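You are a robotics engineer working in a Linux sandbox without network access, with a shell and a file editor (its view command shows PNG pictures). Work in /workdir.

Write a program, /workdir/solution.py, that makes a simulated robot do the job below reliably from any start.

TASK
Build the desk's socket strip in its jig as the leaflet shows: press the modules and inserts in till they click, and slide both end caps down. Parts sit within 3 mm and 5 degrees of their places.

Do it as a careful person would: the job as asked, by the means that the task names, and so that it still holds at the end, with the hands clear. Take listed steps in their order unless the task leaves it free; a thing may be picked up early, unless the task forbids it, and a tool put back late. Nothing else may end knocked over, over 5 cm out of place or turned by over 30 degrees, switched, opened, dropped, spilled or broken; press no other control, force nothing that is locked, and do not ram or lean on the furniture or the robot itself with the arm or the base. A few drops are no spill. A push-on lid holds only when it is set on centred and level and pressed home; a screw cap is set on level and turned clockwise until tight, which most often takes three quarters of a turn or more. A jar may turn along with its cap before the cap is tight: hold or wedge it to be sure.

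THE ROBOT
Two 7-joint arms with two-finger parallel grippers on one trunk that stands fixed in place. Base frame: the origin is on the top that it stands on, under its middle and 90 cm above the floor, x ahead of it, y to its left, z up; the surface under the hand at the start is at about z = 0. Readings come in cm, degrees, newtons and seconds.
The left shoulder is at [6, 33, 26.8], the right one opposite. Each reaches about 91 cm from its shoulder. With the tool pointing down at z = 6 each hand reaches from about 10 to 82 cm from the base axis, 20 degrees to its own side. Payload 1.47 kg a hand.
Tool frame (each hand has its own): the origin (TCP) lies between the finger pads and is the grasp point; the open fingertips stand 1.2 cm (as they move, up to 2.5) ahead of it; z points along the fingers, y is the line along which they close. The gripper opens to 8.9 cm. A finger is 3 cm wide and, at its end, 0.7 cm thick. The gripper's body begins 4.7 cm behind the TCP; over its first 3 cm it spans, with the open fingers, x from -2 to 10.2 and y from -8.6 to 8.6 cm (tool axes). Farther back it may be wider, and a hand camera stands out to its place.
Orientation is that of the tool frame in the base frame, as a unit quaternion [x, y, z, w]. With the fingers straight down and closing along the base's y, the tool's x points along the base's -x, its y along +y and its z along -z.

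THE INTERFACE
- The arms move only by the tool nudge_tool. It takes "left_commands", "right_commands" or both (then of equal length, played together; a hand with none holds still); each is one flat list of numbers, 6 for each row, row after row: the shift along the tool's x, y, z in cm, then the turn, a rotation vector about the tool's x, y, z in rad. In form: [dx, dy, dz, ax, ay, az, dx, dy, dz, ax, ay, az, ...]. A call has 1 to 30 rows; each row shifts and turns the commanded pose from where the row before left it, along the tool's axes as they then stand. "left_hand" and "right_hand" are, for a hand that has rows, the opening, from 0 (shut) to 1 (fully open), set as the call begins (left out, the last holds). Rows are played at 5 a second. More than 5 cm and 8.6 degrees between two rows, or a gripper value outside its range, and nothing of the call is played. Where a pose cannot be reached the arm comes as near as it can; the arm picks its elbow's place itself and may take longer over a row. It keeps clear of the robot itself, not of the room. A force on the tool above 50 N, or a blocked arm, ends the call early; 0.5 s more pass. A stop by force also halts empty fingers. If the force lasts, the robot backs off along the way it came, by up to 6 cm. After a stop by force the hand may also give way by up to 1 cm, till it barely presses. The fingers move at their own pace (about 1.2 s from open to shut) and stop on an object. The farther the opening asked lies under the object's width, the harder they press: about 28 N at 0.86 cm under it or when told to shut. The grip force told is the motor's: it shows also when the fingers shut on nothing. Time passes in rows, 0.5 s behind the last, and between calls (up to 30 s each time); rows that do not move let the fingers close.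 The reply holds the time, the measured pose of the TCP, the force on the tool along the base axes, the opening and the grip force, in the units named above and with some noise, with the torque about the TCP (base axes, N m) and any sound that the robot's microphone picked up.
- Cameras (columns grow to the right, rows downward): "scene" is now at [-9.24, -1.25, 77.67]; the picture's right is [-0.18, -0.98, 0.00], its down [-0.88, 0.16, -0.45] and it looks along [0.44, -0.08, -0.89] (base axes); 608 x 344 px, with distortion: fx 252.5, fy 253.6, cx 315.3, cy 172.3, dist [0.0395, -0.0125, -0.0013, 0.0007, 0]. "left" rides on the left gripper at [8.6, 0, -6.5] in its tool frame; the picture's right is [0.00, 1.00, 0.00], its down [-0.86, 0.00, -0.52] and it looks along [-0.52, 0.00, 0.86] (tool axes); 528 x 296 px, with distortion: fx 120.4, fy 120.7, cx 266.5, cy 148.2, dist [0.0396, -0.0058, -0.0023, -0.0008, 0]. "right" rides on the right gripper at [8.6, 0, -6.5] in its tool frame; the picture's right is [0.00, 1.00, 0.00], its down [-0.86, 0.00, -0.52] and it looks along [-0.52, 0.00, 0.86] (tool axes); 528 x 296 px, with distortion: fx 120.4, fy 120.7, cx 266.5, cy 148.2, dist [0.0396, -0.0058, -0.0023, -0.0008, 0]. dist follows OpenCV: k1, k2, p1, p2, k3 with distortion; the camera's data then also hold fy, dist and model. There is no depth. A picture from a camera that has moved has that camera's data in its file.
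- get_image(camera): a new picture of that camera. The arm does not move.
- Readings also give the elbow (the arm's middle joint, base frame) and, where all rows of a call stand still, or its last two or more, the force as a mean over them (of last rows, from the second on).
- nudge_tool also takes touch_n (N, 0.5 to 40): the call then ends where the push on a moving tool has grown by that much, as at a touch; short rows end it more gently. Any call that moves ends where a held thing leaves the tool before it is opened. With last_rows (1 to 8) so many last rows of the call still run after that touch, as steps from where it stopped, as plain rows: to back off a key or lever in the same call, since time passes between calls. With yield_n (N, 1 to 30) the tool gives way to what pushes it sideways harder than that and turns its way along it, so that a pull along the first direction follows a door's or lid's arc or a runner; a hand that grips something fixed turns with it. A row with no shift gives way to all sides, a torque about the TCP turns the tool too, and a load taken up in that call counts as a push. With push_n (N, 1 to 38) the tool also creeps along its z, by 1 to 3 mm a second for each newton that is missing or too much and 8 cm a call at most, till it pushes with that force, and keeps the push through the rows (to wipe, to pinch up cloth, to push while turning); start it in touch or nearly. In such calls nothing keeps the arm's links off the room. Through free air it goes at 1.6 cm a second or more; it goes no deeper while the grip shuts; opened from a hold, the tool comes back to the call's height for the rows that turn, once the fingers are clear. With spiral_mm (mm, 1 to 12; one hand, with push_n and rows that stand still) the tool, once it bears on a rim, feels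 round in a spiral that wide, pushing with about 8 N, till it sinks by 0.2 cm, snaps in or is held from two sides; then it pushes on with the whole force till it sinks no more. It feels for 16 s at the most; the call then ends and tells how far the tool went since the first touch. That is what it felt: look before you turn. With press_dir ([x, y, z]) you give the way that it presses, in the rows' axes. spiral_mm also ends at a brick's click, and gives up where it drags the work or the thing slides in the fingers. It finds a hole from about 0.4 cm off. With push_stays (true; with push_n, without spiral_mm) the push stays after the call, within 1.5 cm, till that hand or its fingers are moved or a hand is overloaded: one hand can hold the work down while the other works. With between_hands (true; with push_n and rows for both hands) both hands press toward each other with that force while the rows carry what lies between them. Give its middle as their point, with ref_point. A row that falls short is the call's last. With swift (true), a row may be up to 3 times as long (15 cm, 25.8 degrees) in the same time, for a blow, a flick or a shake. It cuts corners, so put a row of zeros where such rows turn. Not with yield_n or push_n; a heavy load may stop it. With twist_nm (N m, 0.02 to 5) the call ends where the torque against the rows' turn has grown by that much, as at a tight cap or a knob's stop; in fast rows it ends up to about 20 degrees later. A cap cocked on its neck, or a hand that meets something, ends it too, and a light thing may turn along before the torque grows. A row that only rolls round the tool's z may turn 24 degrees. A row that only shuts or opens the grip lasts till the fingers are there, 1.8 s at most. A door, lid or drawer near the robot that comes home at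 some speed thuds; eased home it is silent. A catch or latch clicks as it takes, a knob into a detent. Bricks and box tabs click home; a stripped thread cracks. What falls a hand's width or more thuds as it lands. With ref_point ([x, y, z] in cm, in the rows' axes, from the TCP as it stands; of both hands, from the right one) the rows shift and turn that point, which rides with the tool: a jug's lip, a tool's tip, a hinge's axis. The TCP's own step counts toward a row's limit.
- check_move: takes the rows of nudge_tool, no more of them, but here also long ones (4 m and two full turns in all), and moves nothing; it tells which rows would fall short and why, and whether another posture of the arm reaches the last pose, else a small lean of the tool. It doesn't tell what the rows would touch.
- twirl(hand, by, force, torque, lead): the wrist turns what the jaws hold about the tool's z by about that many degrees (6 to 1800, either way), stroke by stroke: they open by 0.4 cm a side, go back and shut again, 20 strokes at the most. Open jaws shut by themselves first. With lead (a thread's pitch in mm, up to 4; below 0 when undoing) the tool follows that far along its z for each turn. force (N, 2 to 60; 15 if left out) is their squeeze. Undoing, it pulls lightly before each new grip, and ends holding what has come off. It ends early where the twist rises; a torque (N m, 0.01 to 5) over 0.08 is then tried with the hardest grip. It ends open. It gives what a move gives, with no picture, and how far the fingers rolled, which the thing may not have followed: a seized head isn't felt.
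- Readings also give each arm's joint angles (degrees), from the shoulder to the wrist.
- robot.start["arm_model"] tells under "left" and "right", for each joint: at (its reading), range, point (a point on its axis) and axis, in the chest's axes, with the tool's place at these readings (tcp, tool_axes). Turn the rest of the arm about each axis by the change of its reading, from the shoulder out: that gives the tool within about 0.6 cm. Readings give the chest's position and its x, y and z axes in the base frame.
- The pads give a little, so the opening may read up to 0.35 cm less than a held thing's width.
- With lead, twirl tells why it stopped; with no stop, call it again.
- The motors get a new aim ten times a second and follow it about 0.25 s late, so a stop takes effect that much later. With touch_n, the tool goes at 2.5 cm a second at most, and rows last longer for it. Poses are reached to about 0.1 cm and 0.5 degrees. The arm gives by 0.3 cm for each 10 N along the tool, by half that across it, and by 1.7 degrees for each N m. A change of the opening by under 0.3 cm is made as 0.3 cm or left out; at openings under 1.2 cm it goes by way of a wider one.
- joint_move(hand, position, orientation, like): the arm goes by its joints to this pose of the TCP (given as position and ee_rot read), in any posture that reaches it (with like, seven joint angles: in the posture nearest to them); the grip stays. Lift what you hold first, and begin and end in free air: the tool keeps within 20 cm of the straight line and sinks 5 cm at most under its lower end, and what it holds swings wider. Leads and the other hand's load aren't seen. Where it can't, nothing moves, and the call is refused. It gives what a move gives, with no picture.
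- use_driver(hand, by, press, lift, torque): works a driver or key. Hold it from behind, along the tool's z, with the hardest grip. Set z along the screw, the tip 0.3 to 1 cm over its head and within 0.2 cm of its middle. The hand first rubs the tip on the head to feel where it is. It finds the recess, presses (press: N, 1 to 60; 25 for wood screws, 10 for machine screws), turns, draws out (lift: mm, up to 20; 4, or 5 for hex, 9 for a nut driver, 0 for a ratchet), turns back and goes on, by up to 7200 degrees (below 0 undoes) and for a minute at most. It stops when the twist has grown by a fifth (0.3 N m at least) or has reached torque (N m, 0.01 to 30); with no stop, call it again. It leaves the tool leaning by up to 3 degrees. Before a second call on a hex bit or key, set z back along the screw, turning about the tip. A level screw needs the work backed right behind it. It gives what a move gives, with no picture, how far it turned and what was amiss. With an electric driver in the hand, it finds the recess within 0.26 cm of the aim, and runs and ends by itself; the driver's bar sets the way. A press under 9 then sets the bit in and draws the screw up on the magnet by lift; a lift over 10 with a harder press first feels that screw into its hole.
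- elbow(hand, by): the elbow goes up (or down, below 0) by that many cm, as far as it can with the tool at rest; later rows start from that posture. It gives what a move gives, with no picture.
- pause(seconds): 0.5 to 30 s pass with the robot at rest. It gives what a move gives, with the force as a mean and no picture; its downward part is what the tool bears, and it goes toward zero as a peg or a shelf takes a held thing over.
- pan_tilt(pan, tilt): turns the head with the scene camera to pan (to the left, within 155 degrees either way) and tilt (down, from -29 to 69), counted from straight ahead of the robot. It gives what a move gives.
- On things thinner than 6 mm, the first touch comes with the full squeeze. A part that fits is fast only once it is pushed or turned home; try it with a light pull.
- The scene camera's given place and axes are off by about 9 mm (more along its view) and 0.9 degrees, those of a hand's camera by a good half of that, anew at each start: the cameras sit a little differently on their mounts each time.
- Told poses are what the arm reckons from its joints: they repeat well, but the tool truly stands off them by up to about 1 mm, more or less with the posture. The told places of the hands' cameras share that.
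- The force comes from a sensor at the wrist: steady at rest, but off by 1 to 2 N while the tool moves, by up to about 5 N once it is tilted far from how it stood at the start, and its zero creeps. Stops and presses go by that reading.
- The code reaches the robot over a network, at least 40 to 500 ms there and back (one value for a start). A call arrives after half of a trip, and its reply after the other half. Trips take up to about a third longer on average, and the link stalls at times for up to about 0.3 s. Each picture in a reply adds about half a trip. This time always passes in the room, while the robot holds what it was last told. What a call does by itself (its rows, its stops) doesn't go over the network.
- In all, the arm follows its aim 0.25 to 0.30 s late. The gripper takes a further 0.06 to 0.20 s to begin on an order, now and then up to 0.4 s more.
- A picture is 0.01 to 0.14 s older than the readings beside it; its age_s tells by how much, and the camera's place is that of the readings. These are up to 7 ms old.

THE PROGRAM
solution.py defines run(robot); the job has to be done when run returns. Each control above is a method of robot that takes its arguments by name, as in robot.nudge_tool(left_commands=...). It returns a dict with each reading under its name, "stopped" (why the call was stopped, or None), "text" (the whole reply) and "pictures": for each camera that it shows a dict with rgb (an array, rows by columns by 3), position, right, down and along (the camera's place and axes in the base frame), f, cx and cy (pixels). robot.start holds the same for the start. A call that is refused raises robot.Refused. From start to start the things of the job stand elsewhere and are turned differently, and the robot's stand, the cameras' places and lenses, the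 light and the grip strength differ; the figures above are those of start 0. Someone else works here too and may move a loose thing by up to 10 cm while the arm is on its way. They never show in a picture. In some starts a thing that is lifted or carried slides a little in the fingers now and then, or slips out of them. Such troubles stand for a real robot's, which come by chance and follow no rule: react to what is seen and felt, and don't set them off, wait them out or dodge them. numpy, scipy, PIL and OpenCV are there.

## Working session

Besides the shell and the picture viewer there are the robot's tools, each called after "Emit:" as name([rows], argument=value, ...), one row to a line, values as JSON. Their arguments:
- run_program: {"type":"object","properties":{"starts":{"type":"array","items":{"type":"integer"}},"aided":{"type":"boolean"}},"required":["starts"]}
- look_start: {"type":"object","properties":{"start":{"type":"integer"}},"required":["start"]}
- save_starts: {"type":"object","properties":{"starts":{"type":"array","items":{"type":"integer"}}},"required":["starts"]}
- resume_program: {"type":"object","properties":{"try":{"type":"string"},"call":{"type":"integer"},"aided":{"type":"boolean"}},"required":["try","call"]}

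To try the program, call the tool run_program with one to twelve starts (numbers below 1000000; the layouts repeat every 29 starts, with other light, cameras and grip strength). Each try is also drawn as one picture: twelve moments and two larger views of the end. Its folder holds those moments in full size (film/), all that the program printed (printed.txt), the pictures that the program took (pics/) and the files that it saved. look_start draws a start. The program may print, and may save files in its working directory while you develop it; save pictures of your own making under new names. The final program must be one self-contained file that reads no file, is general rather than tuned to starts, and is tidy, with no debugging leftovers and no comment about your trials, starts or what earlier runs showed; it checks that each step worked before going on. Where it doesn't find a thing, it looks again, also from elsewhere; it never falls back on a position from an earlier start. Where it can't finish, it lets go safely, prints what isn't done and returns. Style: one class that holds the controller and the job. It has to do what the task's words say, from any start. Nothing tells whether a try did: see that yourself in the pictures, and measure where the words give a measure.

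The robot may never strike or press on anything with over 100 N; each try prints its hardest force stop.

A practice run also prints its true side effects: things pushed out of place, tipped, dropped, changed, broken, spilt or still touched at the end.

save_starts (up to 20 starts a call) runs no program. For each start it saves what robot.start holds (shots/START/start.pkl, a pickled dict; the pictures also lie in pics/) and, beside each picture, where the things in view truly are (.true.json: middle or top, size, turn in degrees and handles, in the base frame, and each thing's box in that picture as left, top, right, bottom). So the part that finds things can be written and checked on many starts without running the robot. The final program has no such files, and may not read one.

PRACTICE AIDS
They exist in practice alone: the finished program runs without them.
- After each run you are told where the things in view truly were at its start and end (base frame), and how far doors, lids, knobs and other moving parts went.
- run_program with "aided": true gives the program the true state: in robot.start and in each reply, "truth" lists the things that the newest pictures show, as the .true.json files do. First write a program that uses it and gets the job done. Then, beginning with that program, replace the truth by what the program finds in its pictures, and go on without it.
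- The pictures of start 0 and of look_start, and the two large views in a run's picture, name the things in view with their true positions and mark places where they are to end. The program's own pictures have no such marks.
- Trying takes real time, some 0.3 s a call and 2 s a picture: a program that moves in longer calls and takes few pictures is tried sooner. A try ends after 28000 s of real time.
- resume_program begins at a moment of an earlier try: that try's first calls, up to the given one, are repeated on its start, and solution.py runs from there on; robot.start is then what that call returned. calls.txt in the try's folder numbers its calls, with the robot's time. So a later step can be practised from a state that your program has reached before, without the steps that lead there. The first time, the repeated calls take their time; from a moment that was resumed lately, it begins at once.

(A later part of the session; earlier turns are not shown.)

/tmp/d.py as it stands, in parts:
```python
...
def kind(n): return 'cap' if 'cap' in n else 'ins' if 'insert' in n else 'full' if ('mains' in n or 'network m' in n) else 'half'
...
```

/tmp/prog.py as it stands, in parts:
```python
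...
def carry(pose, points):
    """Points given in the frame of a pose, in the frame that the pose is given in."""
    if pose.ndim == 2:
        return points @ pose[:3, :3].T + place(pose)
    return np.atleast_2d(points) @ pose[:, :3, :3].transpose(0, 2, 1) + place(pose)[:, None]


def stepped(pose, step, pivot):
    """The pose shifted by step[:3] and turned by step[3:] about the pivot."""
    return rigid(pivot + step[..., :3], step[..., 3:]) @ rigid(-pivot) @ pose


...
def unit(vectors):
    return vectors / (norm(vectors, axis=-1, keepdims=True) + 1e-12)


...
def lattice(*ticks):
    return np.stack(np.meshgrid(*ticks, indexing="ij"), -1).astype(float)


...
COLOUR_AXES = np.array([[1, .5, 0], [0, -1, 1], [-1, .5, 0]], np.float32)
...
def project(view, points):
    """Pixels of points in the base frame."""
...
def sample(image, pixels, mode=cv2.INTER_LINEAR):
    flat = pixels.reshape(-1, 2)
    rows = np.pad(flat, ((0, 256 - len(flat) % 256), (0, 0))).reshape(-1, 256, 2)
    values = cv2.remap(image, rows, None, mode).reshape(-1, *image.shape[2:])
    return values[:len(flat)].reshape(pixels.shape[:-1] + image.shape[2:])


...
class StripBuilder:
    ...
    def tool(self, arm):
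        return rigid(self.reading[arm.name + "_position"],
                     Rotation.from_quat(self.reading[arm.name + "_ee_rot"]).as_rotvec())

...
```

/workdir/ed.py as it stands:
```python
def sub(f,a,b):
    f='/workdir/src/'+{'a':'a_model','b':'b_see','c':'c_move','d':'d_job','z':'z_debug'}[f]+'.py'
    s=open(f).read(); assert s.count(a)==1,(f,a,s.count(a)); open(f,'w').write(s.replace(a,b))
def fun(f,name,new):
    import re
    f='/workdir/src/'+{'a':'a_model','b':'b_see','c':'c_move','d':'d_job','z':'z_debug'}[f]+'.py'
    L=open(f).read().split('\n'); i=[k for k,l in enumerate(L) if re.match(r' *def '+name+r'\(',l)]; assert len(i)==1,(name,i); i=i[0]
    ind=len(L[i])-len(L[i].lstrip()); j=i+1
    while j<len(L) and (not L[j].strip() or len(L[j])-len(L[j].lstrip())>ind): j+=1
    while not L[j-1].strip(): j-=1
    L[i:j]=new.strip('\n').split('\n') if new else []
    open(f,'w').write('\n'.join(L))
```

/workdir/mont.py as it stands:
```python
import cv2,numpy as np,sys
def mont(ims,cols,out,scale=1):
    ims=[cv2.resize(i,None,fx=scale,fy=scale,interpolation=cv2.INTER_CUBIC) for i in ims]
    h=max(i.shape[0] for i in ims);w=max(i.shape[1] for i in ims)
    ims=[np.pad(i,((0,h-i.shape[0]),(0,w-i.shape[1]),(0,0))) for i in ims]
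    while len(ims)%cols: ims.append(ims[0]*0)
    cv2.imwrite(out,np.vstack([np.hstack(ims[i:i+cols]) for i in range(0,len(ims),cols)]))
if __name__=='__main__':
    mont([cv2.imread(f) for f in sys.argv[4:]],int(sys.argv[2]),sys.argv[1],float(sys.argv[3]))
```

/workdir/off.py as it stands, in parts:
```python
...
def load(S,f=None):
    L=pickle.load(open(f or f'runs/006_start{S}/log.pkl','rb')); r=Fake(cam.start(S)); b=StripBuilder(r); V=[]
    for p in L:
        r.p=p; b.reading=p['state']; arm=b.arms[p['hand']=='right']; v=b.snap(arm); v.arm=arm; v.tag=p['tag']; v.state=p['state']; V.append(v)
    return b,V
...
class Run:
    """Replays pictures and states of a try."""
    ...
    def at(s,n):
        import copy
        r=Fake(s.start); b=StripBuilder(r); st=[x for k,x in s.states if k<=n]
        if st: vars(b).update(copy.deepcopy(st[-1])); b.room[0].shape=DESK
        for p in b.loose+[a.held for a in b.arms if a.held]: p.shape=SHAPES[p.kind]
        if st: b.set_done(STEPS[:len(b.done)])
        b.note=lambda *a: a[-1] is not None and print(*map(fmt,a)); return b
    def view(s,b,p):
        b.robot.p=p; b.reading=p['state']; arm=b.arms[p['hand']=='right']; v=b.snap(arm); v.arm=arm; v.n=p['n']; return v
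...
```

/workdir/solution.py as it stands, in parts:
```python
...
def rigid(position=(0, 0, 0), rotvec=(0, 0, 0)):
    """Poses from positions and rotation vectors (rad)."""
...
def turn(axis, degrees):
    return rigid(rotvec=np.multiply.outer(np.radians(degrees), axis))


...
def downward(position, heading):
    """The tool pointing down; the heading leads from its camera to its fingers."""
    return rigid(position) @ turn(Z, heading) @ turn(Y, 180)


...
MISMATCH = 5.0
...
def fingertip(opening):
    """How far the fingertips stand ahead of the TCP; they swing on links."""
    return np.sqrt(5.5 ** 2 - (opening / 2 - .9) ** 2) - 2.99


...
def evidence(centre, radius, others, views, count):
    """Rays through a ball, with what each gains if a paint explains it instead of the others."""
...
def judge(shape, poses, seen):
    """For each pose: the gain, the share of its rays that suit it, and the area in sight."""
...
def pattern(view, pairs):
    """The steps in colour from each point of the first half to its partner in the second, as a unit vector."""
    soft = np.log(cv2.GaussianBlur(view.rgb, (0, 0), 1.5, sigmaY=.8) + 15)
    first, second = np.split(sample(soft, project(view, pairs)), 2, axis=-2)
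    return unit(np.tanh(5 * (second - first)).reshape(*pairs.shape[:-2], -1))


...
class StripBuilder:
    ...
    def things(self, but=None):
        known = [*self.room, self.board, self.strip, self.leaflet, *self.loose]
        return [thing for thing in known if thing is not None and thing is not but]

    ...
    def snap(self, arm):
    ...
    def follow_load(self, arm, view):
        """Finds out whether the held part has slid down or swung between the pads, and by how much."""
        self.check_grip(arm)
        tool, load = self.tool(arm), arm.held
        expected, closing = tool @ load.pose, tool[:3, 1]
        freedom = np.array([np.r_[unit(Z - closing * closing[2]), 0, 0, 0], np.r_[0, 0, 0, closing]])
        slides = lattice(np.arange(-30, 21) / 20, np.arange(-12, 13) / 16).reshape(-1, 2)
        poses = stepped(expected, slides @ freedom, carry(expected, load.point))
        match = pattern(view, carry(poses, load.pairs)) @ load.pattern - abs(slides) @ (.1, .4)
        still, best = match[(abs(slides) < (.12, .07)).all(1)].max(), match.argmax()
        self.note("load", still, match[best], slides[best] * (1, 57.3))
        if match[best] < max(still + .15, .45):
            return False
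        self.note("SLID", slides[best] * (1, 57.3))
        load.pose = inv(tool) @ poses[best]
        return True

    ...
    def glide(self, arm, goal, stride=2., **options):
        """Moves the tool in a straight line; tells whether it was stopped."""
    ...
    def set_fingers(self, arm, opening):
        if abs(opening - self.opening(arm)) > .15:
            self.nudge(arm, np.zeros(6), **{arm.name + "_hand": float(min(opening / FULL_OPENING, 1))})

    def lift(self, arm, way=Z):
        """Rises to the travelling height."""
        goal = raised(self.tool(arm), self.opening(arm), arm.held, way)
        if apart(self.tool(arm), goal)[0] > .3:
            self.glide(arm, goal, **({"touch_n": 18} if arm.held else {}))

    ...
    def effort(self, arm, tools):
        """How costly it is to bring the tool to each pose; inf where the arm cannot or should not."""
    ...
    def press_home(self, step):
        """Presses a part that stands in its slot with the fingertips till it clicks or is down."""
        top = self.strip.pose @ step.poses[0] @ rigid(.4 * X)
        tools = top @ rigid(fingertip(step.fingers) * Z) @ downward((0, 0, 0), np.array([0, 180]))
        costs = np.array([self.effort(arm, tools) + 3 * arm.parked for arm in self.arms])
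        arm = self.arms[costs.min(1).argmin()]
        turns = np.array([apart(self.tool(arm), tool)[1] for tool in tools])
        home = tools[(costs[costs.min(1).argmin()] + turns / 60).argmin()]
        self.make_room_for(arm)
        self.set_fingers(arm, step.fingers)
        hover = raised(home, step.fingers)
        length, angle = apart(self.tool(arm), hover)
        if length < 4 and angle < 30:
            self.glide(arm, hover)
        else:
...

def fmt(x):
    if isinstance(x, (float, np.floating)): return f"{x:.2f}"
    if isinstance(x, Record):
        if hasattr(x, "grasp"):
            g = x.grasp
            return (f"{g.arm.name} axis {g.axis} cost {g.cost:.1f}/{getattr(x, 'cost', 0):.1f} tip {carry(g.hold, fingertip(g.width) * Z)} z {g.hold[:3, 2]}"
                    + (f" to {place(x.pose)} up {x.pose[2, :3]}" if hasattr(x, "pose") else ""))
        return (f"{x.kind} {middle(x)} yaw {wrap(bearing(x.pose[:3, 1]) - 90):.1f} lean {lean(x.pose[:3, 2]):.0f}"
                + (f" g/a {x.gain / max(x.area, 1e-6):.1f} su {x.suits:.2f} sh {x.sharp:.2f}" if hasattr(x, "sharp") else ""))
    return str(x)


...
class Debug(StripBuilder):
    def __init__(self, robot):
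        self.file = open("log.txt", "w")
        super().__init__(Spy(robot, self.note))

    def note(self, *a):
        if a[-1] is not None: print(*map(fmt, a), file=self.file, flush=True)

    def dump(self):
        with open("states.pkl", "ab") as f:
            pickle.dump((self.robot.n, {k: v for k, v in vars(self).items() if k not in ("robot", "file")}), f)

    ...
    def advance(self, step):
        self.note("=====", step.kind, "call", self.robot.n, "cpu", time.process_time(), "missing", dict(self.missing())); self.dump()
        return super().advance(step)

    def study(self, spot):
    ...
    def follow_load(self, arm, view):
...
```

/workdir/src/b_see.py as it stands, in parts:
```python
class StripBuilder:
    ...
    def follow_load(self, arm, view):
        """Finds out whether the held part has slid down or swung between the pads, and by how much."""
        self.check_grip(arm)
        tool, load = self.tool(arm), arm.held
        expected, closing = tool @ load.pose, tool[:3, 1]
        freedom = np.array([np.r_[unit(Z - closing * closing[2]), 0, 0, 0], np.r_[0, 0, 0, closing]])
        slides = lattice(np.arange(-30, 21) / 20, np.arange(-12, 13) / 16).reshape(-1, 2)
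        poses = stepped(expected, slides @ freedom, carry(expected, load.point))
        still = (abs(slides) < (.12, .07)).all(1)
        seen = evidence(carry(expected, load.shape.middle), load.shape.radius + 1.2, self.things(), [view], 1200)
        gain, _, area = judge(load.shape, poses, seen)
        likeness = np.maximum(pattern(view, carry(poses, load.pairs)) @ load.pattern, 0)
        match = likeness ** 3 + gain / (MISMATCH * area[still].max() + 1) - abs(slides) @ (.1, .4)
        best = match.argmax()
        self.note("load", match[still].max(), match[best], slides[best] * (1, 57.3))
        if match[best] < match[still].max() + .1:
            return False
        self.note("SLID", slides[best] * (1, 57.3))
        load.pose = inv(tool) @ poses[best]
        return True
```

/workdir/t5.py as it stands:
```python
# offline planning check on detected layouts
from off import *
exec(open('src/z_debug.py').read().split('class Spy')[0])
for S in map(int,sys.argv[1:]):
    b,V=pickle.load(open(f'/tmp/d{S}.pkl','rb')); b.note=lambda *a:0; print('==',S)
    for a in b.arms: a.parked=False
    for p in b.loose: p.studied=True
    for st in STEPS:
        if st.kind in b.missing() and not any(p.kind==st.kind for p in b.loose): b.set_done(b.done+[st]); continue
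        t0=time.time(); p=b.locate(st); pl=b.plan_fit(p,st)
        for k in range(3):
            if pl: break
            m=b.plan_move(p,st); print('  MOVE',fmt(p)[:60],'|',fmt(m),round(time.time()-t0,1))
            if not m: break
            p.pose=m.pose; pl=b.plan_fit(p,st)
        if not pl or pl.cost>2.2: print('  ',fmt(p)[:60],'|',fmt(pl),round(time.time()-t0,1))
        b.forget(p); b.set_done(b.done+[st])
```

View /tmp/o.png

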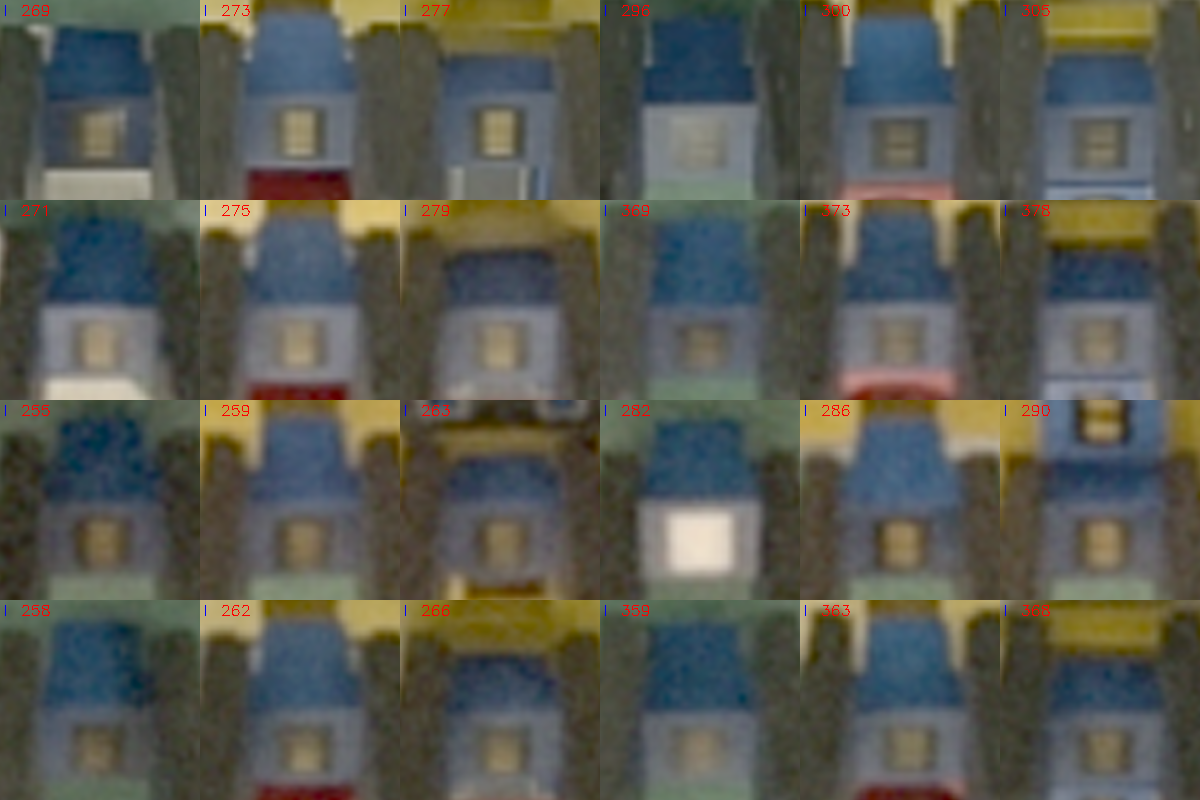

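```bash
cd /workdir && cat > t11.py <<'E'
from off import *
D=[]
for nm in sys.argv[1:]:
    R=Run(nm); N={k for k,_ in R.states}; ref=None
    for p in R.pics:
        if p['tag'][-1]=='memorise_load': ref=p; k=0
        elif p['tag'][-1] in ('insert','set_down') and p['n'] in N:
            b=R.at(p['n']); v0=R.view(b,ref); T0=b.tool(v0.arm); v=R.view(b,p); h=v.arm.held; k+=1
            for w in (v0,v): del w.colour; w.rgb=w.rgb.astype(np.uint8)
            if h: D.append((h,v0,T0,v,b.tool(v.arm),k))
slides=lattice(np.arange(-15,11)/10,np.arange(-6,7)/8).reshape(-1,2)
def pat(view,pairs,M,g,sx):
    soft=np.log(cv2.GaussianBlur(view.rgb.astype(np.float32),(0,0),sx,sigmaY=.8)+15)@np.float32(M)
    a,c=np.split(sample(soft,project(view,pairs)),2,axis=-2); return unit(np.tanh(g*(c-a)).reshape(*pairs.shape[:-2],-1))
for name,M,g,sx,top in [('rgb',np.eye(3),5,1.5,0),('axes',COLOUR_AXES,5,1.5,0),('axes2',COLOUR_AXES*(2,1,1),5,1.5,0),('axes2 g2',COLOUR_AXES*(2,1,1),2,1.5,0),('axes2 top',COLOUR_AXES*(2,1,1),3,1.5,1),('axes3 top',COLOUR_AXES*(3,1,1),2,1.5,1)]:
    res={}
    for h,v0,T0,v,T,k in D:
        pairs=h.pairs
        if top:
            z=carry(h.pose,pairs)[:len(pairs)//2,2]; pairs=pairs[np.tile(z<z.min()+1.6,2)]
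        e=T@h.pose; c=T[:3,1]; F=np.array([np.r_[unit(Z-c*c[2]),0,0,0],np.r_[0,0,0,c]])
        m=pat(v,carry(stepped(e,slides@F,carry(e,h.point)),pairs),M,g,sx)@pat(v0,carry(T0@h.pose,pairs),M,g,sx)-abs(slides)@(.1,.4)
        st=(abs(slides)<(.12,.07)).all(1); res.setdefault(h.kind[:9],[]).append((m[st].max(),m.max() if m.max()>m[st].max()+.15 else 0))
    print(name.ljust(10),' '.join(f"{k[-4:]} {np.min(np.array(r)[:,0]):.2f}/{np.median(np.array(r)[:,0]):.2f}/{np.max(np.array(r)[:,1]):.2f}" for k,r in res.items()))
E
python3 t11.py 010_start{2,3,5,12,16,22}
```

```text
rgb        h mo 0.50/0.71/0.00 modu 0.57/0.76/0.00  mai 0.65/0.85/0.00 ains 0.59/0.85/0.00 ing  0.54/0.79/0.00 rk m 0.20/0.78/0.00 rk i -0.07/0.60/0.37  cap -0.14/0.63/0.33
axes       h mo 0.62/0.76/0.00 modu 0.49/0.74/0.00  mai 0.64/0.84/0.00 ains 0.55/0.78/0.00 ing  0.39/0.71/0.00 rk m 0.15/0.75/0.00 rk i 0.21/0.60/0.00  cap -0.07/0.54/0.22
axes2      h mo 0.58/0.71/0.00 modu 0.48/0.71/0.00  mai 0.63/0.81/0.00 ains 0.51/0.74/0.00 ing  0.36/0.63/0.00 rk m 0.09/0.71/0.00 rk i 0.30/0.64/0.00  cap -0.10/0.44/0.21
axes2 g2   h mo 0.65/0.76/0.00 modu 0.43/0.76/0.00  mai 0.65/0.83/0.00 ains 0.55/0.76/0.00 ing  0.35/0.71/0.00 rk m 0.08/0.76/0.00 rk i 0.36/0.65/0.00  cap -0.12/0.48/0.20
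axes2 top  h mo 0.65/0.76/0.00 modu 0.73/0.89/0.00  mai 0.78/0.88/0.00 ains 0.68/0.79/0.00 ing  0.45/0.80/0.00 rk m 0.09/0.82/0.00 rk i 0.37/0.77/0.00  cap -0.13/0.56/0.42
axes3 top  h mo 0.62/0.76/0.00 modu 0.71/0.88/0.00  mai 0.78/0.86/0.00 ains 0.66/0.76/0.00 ing  0.41/0.77/0.00 rk m 0.06/0.81/0.00 rk i 0.36/0.80/0.00  cap -0.15/0.49/0.42
```

```bash
cd /workdir && python3 - <<'E'
from ed import *
sub('b','''        still = (abs(slides) < (.12, .07)).all(1)
        seen = evidence(carry(expected, load.shape.middle), load.shape.radius + 1.2, self.things(), [view], 1200)
        gain, _, area = judge(load.shape, poses, seen)
        likeness = np.maximum(pattern(view, carry(poses, load.pairs)) @ load.pattern, 0)
        match = likeness ** 3 + gain / (MISMATCH * area[still].max() + 1) - abs(slides) @ (.1, .4)
        best = match.argmax()
        self.note("load", match[still].max(), match[best], slides[best] * (1, 57.3))
        if match[best] < match[still].max() + .1:
''','''        match = pattern(view, carry(poses, load.pairs)) @ load.pattern - abs(slides) @ (.1, .4)
        still, best = match[(abs(slides) < (.12, .07)).all(1)].max(), match.argmax()
        self.note("load", still, match[best], slides[best] * (1, 57.3))
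        if match[best] < max(still + .15, .4):
''')
sub('a','''    return unit(np.tanh(5 * (second - first)).reshape''','''    return unit(np.tanh((second - first) @ (COLOUR_AXES * np.float32((4, 2, 2)))).reshape''')
sub('d','''        top = self.strip.pose @ step.poses[0] @ rigid(.4 * X)
        tools = top @ rigid(fingertip(step.fingers) * Z) @ downward((0, 0, 0), np.array([0, 180]))
        costs = np.array([self.effort(arm, tools) + 3 * arm.parked for arm in self.arms])
''','''        top = self.strip.pose @ step.poses[0]
        along, heading = lattice([.4] if step.clicks else [.4, -.3, -1], [0, 180]).reshape(-1, 2).T
        tools = top @ downward(np.outer(along, X) + fingertip(step.fingers) * Z, heading)
        costs = np.array([self.effort(arm, tools) + 3 * arm.parked - 2 * along for arm in self.arms])
''')
sub('z','''        self.dump()
        r = super().follow_load(arm, view)
''','''        if CHAOS and traceback.extract_stack()[-2].name == "insert" and len(self.done) not in self.dropped:
            self.dropped.add(len(self.done)); r = np.random.default_rng()
            if r.random() < CHAOS:
                d = r.uniform(-1, 1, 3) * (3, 4, 0) * r.choice([.1, .4, 1]); self.note("CHAOS", arm.held.kind, d)
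                self.lift(arm); self.glide(arm, rigid(d) @ self.tool(arm) @ turn(Z, r.uniform(-8, 8) * norm(d)))
                self.set_fingers(arm, arm.held.width + 1); self.set_fingers(arm, 0); self.snap(arm)
                for t in self.robot.truth or []:
                    if t["name"].endswith(arm.held.kind): self.note("CHAOS lies", t["centre"], t["yaw"], t.get("tilt", 0))
        self.dump()
        r = super().follow_load(arm, view)
''')
sub('z','''        self.file = open("log.txt", "w")
''','''        self.file = open("log.txt", "w"); self.dropped = set()
''')
sub('z','''def fmt(x):''','''CHAOS = 0


def fmt(x):''')
sub('z','< 2.5:','< 1.8:')
E
cat > build.sh <<'E'
cd /workdir; cat src/*.py | sed "s/^CHAOS = 0/CHAOS = ${1:-0}/" > solution.py; python3 -c "import ast;ast.parse(open('solution.py').read())"; wc -l solution.py
E
python3 t5.py 3 12 19 22 | cut -c1-170; bash build.sh 0.8
```

```text
== 3
  MOVE network module [ 18.02 -26.64   2.68] yaw -7.5 lean 15 g/a 4 | left axis 1 cost 3.2/0.0 tip [-0.92 -0.   -1.42] z [-0.71 -0.   -0.71] to [26.56 11.06  4.95] up [0.
  MOVE end cap [50.43 19.35  1.53] yaw -17.7 lean 90 g/a 3.2 su 0.8 | right axis 1 cost 1.6/0.0 tip [ 0.9  0.  -0.5] z [1. 0. 0.] to [27.17 14.29  2.14] up [-1.  0.  0.] 
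  MOVE end cap [27.56 12.06  2.14] yaw 100.0 lean 90 g/a 3.2 su 0.8 | right axis 1 cost 3.4/0.0 tip [ 0.31 -0.   -1.25] z [ 0.91 -0.   -0.42] to [27.56 12.06  5.32] up [0
== 12
   network module [ 33.06 -40.68   3.  ] yaw 95.4 lean 0 g/a 3. | right axis 1 cost 1.9/2.6 tip [ 0.55  0.   -1.68] z [ 0.42  0.   -0.91] 0.5
  MOVE end cap [28.82 25.94  1.3 ] yaw -83.0 lean 86 g/a 3.5 su 0.9 | left axis 1 cost 4.6/0.0 tip [-0.31  0.   -1.25] z [-0.91  0.   -0.42] to [ 27.51 -11.95   5.32] up 
== 19
  MOVE charging module [44.56 24.18  1.11] yaw -0.2 lean 88 g/a 3.7 | right axis 1 cost 2.2/0.0 tip [ 0.6  0.  -0.5] z [1. 0. 0.] to [27.49 14.75  1.91] up [-1.  0.  0.] 
  MOVE charging module [29.44 14.04  1.91] yaw 160.0 lean 90 g/a 3. | right axis 1 cost 7.0/0.0 tip [-0.46 -0.   -1.5 ] z [ 0.91 -0.   -0.42] to [29.44 14.04  4.95] up [0
  MOVE network insert [45.31  7.46  0.97] yaw 95.0 lean 83 g/a 3.1  | left axis 0 cost 2.2/0.0 tip [ 0.   -0.6   0.15] z [ 0. -1.  0.] to [ 28.64 -11.76   1.75] up [0. 1.
  MOVE network insert [ 27.48 -11.96   1.75] yaw 100.0 lean 90 g/a  | left axis 0 cost 5.5/0.0 tip [ 0.   0.  -0.4] z [-0.   -0.91 -0.42] to [27.47 -5.96  3.16] up [0. 0.
   network insert [27.47 -5.96  1.98] yaw -60.0 lean 0 g/a 3.1  | left axis 1 cost 2.8/3.0 tip [ 1.1 -0.  -1. ] z [ 0. -0. -1.] 2.6
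   end cap [ 17.28 -29.02   3.16] yaw 19.6 lean 0 g/a 3.8 su 0. | left axis 1 cost 1.9/3.4 tip [-0.55 -0.   -1.68] z [-0.42 -0.   -0.91] 0.1
== 22
   network module [ 20.7  -34.58   2.89] yaw 115.3 lean 0 g/a 4 | right axis 1 cost 3.5/4.2 tip [ 0.55  0.   -1.68] z [ 0.42  0.   -0.91] 0.2
  MOVE network insert [ 44.92 -26.49   0.89] yaw -19.2 lean 84 g/a  | left axis 1 cost 8.8/0.0 tip [-0.39  0.   -0.01] z [0.71 0.   0.71] to [26.33 10.73  1.65] up [-1.  
  MOVE network insert [27.44 11.14  1.65] yaw -160.0 lean 90 g/a 3. | left axis 1 cost 6.6/0.0 tip [ 0.   0.  -0.4] z [ 0.91 -0.   -0.42] to [ 27.48 -11.86   3.16] up [0.
   network insert [ 27.48 -11.86   1.98] yaw -140.0 lean 0 g/a  | left axis 1 cost 2.7/2.9 tip [-1.26  0.   -1.05] z [-0.21  0.   -0.98] 2.6
   end cap [ 40.59 -39.27   3.15] yaw -166.5 lean 0 g/a 3.5 su  | right axis 1 cost 2.7/4.7 tip [-0.89  0.   -1.61] z [ 0.21  0.   -0.98] 0.3
1542 solution.py
```

Emit:
run_program(starts=[4,6,7,9,11,13], aided=true)

```text
start 4: the program ran to its end; ended at 442 s after 285 calls; force stops 0; side effects: none; picture: runs/011_start4/film.png
truly, at the start (base frame, cm): channel end cap middle [23.3, 8.3, 3.1], turned -86.0 degrees; channel end cap middle [22.9, -30.3, 3.1], turned 149.0 degrees; switch module middle [34.4, -23.7, 3.1], turned 165.0 degrees; fuse module middle [30.1, 7.5, 3.1], turned 129.0 degrees; white mains module middle [41.6, 3.5, 2.9], turned 37.0 degrees; white mains module middle [41.6, -27.7, 2.9], turned -7.0 degrees; red mains module middle [44.9, 14.8, 2.9], turned 158.0 degrees; charging module middle [34.7, -4.0, 2.9], turned 157.0 degrees; network module middle [35.6, -38.7, 2.9], turned 82.0 degrees; network insert middle [46.5, -3.2, 2.0], turned -177.0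 degrees; network insert middle [27.7, -26.4, 2.0], turned 170.0 degrees; spray bottle trigger middle [69.5, 23.4, 22.5], turned to -0.0 degrees (shut 0.0, open 20.0); socket strip leaflet middle [62.6, -6.2, 13.3], turned -90.0 degrees; green assembly board middle [33.5, -10.0, 1.1], turned -90.0 degrees; spray bottle middle [69.8, 27.1, 13.5], turned 85.0 degrees; socket strip channel middle [26.5, -10.0, 2.6], turned -90.0 degrees
truly, at the end (base frame, cm): channel end cap middle [23.3, 8.3, 3.1], turned -86.0 degrees; channel end cap middle [22.9, -30.3, 3.1], turned 149.0 degrees; switch module middle [26.6, 1.3, 3.5], turned -90.0 degrees; fuse module middle [26.5, -7.8, 4.7], turned 86.0 degrees; white mains module middle [41.6, 3.5, 2.9], turned 37.0 degrees; white mains module middle [41.6, -27.7, 2.9], turned -7.0 degrees; red mains module middle [44.9, 14.8, 2.9], turned 158.0 degrees; charging module middle [34.7, -4.0, 2.9], turned 157.0 degrees; network module middle [35.6, -38.7, 2.9], turned 82.0 degrees; network insert middle [46.5, -3.2, 2.0], turned -177.0 degrees; network insert middle [27.7, -26.4, 2.0], turned 170.0 degrees
truly, parts that move: spray bottle trigger turns from 0 (shut) to 20 (open) degrees: -0 at the start, -0 to -0 on the way, -0 at the end; left desk cable flap turns from 0 (shut) to 105 (open) degrees: -0 at the start, -0 to -0 on the way, -0 at the end
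Stopped: no fuse module is in sight
Not done: fuse module, white mains module, white mains module, red mains module, charging module, network module, network insert, network insert, end cap, end cap
real 382 cpu 27

start 6: the program ran to its end; ended at 301 s after 166 calls; force stops 0; side effects: none; picture: runs/011_start6/film.png
truly, at the start (base frame, cm): channel end cap middle [19.3, 31.4, 3.1], turned -22.0 degrees; channel end cap middle [41.4, -17.1, 3.1], turned -98.0 degrees; switch module middle [26.7, -7.6, 3.1], turned -153.0 degrees; fuse module middle [35.2, 24.9, 3.1], turned 147.0 degrees; white mains module middle [29.1, 25.7, 2.9], turned 177.0 degrees; white mains module middle [38.3, -0.2, 2.9], turned 115.0 degrees; red mains module middle [31.3, 12.5, 2.9], turned -97.0 degrees; charging module middle [42.2, 28.9, 2.9], turned 148.0 degrees; network module middle [30.7, -20.5, 2.9], turned 126.0 degrees; network insert middle [42.0, 21.8, 2.0], turned 179.0 degrees; network insert middle [32.8, 3.8, 2.0], turned -18.0 degrees; socket strip leaflet middle [57.8, 16.3, 13.3], turned -96.0 degrees; spray bottle trigger middle [70.5, 44.5, 22.5], turned to -0.0 degrees (shut 0.0, open 20.0); green assembly board middle [28.5, 10.0, 1.1], turned -90.0 degrees; socket strip channel middle [21.5, 10.0, 2.6], turned -90.0 degrees; spray bottle middle [68.0, 47.2, 13.5], turned 132.0 degrees
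truly, at the end (base frame, cm): channel end cap middle [19.3, 31.4, 3.1], turned -22.0 degrees; channel end cap middle [41.4, -17.1, 3.1], turned -98.0 degrees; switch module middle [0.4, 24.9, 1.1], turned -26.0 degrees; fuse module middle [35.2, 24.9, 3.1], turned 147.0 degrees; white mains module middle [29.1, 25.7, 2.9], turned 177.0 degrees; white mains module middle [38.3, -0.2, 2.9], turned 115.0 degrees; red mains module middle [31.3, 12.5, 2.9], turned -97.0 degrees; charging module middle [42.2, 28.9, 2.9], turned 148.0 degrees; network module middle [30.7, -20.5, 2.9], turned 126.0 degrees; network insert middle [42.0, 21.8, 2.0], turned 179.0 degrees; network insert middle [32.8, 3.8, 2.0], turned -18.0 degrees; sponge middle [38.0, 56.0, 1.6]
truly, parts that move: spray bottle trigger turns from 0 (shut) to 20 (open) degrees: -0 at the start, -0 to -0 on the way, -0 at the end; left desk cable flap turns from 0 (shut) to 105 (open) degrees: -0 at the start, -0 to -0 on the way, -0 at the end
Stopped: no switch module is in sight
Not done: switch module, fuse module, white mains module, white mains module, red mains module, charging module, network module, network insert, network insert, end cap, end cap
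real 238 cpu 19

start 7: the program ran to its end; ended at 532 s after 357 calls; force stops 0; side effects: none; picture: runs/011_start7/film.png
truly, at the start (base frame, cm): channel end cap middle [33.1, 32.3, 3.1], turned 113.0 degrees; channel end cap middle [30.1, -25.4, 3.1], turned 135.0 degrees; switch module middle [23.1, -11.8, 3.1], turned -97.0 degrees; fuse module middle [39.7, 6.3, 3.1], turned 113.0 degrees; white mains module middle [39.7, 25.4, 2.9], turned -35.0 degrees; white mains module middle [30.3, -0.2, 2.9], turned -114.0 degrees; red mains module middle [32.9, 8.5, 2.9], turned -94.0 degrees; charging module middle [27.8, 23.6, 2.9], turned 72.0 degrees; network module middle [41.6, -22.6, 2.9], turned -51.0 degrees; network insert middle [39.8, 16.3, 2.0], turned 75.0 degrees; network insert middle [40.7, -10.9, 2.0], turned -153.0 degrees; spray bottle trigger middle [63.4, 38.7, 22.5], turned to -0.0 degrees (shut 0.0, open 20.0); socket strip leaflet middle [54.9, 4.2, 13.3], turned -92.0 degrees; spray bottle middle [62.2, 42.2, 13.5], turned 110.0 degrees; green assembly board middle [28.5, 5.0, 1.1], turned -90.0 degrees; socket strip channel middle [21.5, 5.0, 2.6], turned -90.0 degrees
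truly, at the end (base frame, cm): channel end cap middle [33.1, 32.3, 3.1], turned 113.0 degrees; channel end cap middle [30.1, -25.3, 3.1], turned 135.0 degrees; switch module middle [21.6, 16.2, 3.5], turned 90.0 degrees; fuse module middle [21.6, 14.0, 3.5], turned 90.0 degrees; white mains module middle [21.6, 6.1, 3.3], turned -90.0 degrees; white mains module middle [21.6, 10.6, 3.3], turned 90.0 degrees; red mains module middle [21.5, 1.6, 3.3], turned -90.0 degrees; charging module middle [21.2, -5.1, 4.6], turned -175.0 degrees; network module middle [41.6, -22.6, 2.9], turned -51.0 degrees; network insert middle [39.8, 16.3, 2.0], turned 75.0 degrees; network insert middle [40.7, -10.9, 2.0], turned -153.0 degrees; sponge middle [38.0, 51.0, 1.6]
truly, parts that move: spray bottle trigger turns from 0 (shut) to 20 (open) degrees: -0 at the start, -0 to -0 on the way, -0 at the end; left desk cable flap turns from 0 (shut) to 105 (open) degrees: -0 at the start, -0 to -0 on the way, -0 at the end
Stopped: no charging module is in sight
Not done: charging module, network module, network insert, network insert, end cap, end cap
real 467 cpu 31

start 9: the program ran to its end; ended at 415 s after 253 calls; force stops 0; side effects: none; picture: runs/011_start9/film.png
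truly, at the start (base frame, cm): channel end cap middle [46.5, 25.6, 3.1], turned -163.0 degrees; channel end cap middle [36.0, -29.7, 3.1], turned -57.0 degrees; switch module middle [34.5, -22.0, 3.1], turned -90.0 degrees; fuse module middle [33.3, -0.6, 3.1], turned -9.0 degrees; white mains module middle [36.7, 17.0, 2.9], turned 144.0 degrees; white mains module middle [37.4, -14.0, 2.9], turned -18.0 degrees; red mains module middle [28.7, 14.9, 2.9], turned 49.0 degrees; charging module middle [44.4, -18.2, 2.9], turned -26.0 degrees; network module middle [20.8, -34.4, 2.9], turned 91.0 degrees; network insert middle [40.3, 6.0, 2.0], turned 21.0 degrees; network insert middle [43.9, -23.8, 2.0], turned -15.0 degrees; green assembly board middle [33.5, -5.0, 1.1], turned -90.0 degrees; socket strip channel middle [26.5, -5.0, 2.6], turned -90.0 degrees; socket strip leaflet middle [61.0, 2.4, 13.3], turned -93.0 degrees; spray bottle trigger middle [71.8, 30.8, 22.5], turned to -0.0 degrees (shut 0.0, open 20.0); sponge middle [43.0, 41.0, 1.6]
truly, at the end (base frame, cm): channel end cap middle [46.5, 25.6, 3.1], turned -163.0 degrees; channel end cap middle [36.0, -29.7, 3.1], turned -57.0 degrees; switch module middle [26.5, 6.2, 3.5], turned -90.0 degrees; fuse module middle [24.9, 1.5, 5.3], turned 11.0 degrees; white mains module middle [36.7, 17.0, 2.9], turned 144.0 degrees; white mains module middle [37.4, -14.0, 2.9], turned -18.0 degrees; red mains module middle [28.7, 14.9, 2.9], turned 49.0 degrees; charging module middle [44.4, -18.2, 2.9], turned -26.0 degrees; network module middle [20.8, -34.4, 2.9], turned 91.0 degrees; network insert middle [40.3, 6.0, 2.0], turned 21.0 degrees; network insert middle [43.9, -23.8, 2.0], turned -15.0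 degrees; sponge middle [43.0, 41.0, 1.6]
truly, parts that move: spray bottle trigger turns from 0 (shut) to 20 (open) degrees: -0 at the start, -0 to -0 on the way, -0 at the end; left desk cable flap turns from 0 (shut) to 105 (open) degrees: -0 at the start, -0 to -0 on the way, -0 at the end
Stopped: no fuse module is in sight
Not done: fuse module, white mains module, white mains module, red mains module, charging module, network module, network insert, network insert, end cap, end cap
real 348 cpu 25

start 11: the program ran to its end; ended at 267 s after 159 calls; force stops 0; side effects: none; picture: runs/011_start11/film.png
truly, at the start (base frame, cm): channel end cap middle [17.8, 24.1, 3.1], turned -160.0 degrees; channel end cap middle [16.0, -20.0, 3.1], turned -147.0 degrees; switch module middle [31.9, -17.2, 3.1], turned 36.0 degrees; fuse module middle [39.0, 5.3, 3.1], turned -59.0 degrees; white mains module middle [38.6, 19.6, 2.9], turned 1.0 degrees; white mains module middle [38.2, -9.1, 2.9], turned 161.0 degrees; red mains module middle [26.0, 21.0, 2.9], turned -147.0 degrees; charging module middle [40.9, -1.7, 2.9], turned 106.0 degrees; network module middle [19.1, -27.3, 2.9], turned 65.0 degrees; network insert middle [29.0, 11.5, 2.0], turned 156.0 degrees; network insert middle [41.3, -17.0, 2.0], turned -114.0 degrees; spray bottle trigger middle [62.3, 29.8, 22.5], turned to -0.0 degrees (shut 0.0, open 20.0); socket strip leaflet middle [58.7, 2.7, 13.3], turned -96.0 degrees; spray bottle middle [62.4, 33.4, 13.5], turned 88.0 degrees; green assembly board middle [28.5, 0.0, 1.1], turned -90.0 degrees; sponge middle [38.0, 46.0, 1.6]
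truly, at the end (base frame, cm): channel end cap middle [17.8, 24.1, 3.1], turned -160.0 degrees; channel end cap middle [16.0, -20.0, 3.1], turned -147.0 degrees; switch module middle [21.0, 13.0, 6.7], turned 88.0 degrees; fuse module middle [39.0, 5.3, 3.1], turned -59.0 degrees; white mains module middle [38.6, 19.6, 2.9], turned 1.0 degrees; white mains module middle [38.2, -9.1, 2.9], turned 161.0 degrees; red mains module middle [26.0, 21.0, 2.9], turned -147.0 degrees; charging module middle [40.9, -1.7, 2.9], turned 106.0 degrees; network module middle [19.1, -27.3, 2.9], turned 65.0 degrees; network insert middle [29.0, 11.5, 2.0], turned 156.0 degrees; network insert middle [41.3, -17.0, 2.0], turned -114.0 degrees; sponge middle [38.0, 46.0, 1.6]
truly, parts that move: spray bottle trigger turns from 0 (shut) to 20 (open) degrees: -0 at the start, -0 to -0 on the way, -0 at the end; left desk cable flap turns from 0 (shut) to 105 (open) degrees: -0 at the start, -0 to -0 on the way, -0 at the end
Stopped: no switch module is in sight
Not done: switch module, fuse module, white mains module, white mains module, red mains module, charging module, network module, network insert, network insert, end cap, end cap
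real 208 cpu 18

start 13: the program ran to its end; ended at 244 s after 160 calls; force stops 0; side effects: none; picture: runs/011_start13/film.png
truly, at the start (base frame, cm): channel end cap middle [14.5, 25.5, 3.1], turned -71.0 degrees; channel end cap middle [19.9, -26.9, 3.1], turned -23.0 degrees; switch module middle [29.5, -17.0, 3.1], turned -90.0 degrees; fuse module middle [33.1, 5.9, 3.1], turned 172.0 degrees; white mains module middle [30.5, 14.0, 2.9], turned 51.0 degrees; white mains module middle [36.7, -5.4, 2.9], turned 39.0 degrees; red mains module middle [40.2, 18.0, 2.9], turned -35.0 degrees; charging module middle [42.0, 10.0, 2.9], turned -166.0 degrees; network module middle [27.6, -24.5, 2.9], turned 38.0 degrees; network insert middle [37.0, 6.3, 2.0], turned 70.0 degrees; network insert middle [35.1, -16.7, 2.0], turned 44.0 degrees; socket strip leaflet middle [57.5, 2.0, 13.3], turned -93.0 degrees; spray bottle trigger middle [70.2, 28.9, 22.5], turned to -0.0 degrees (shut 0.0, open 20.0); spray bottle middle [67.4, 31.2, 13.5], turned 141.0 degrees; green assembly board middle [28.5, 0.0, 1.1], turned -90.0 degrees; socket strip channel middle [21.5, 0.0, 2.6], turned -90.0 degrees
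truly, at the end (base frame, cm): channel end cap middle [14.5, 25.5, 3.1], turned -71.0 degrees; channel end cap middle [19.9, -26.9, 3.1], turned -23.0 degrees; switch module middle [23.1, 11.9, 6.7], turned 86.0 degrees; fuse module middle [33.1, 5.9, 3.1], turned 172.0 degrees; white mains module middle [30.5, 14.0, 2.9], turned 51.0 degrees; white mains module middle [36.7, -5.4, 2.9], turned 39.0 degrees; red mains module middle [40.2, 18.0, 2.9], turned -35.0 degrees; charging module middle [42.0, 10.0, 2.9], turned -166.0 degrees; network module middle [27.6, -24.5, 2.9], turned 38.0 degrees; network insert middle [37.0, 6.3, 2.0], turned 70.0 degrees; network insert middle [35.1, -16.7, 2.0], turned 44.0 degrees; sponge middle [38.0, 46.0, 1.6]
truly, parts that move: spray bottle trigger turns from 0 (shut) to 20 (open) degrees: -0 at the start, -0 to -0 on the way, -0 at the end; left desk cable flap turns from 0 (shut) to 105 (open) degrees: -0 at the start, -0 to -0 on the way, -0 at the end
Stopped: no switch module is in sight
Not done: switch module, fuse module, white mains module, white mains module, red mains module, charging module, network module, network insert, network insert, end cap, end cap
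real 214 cpu 19
```

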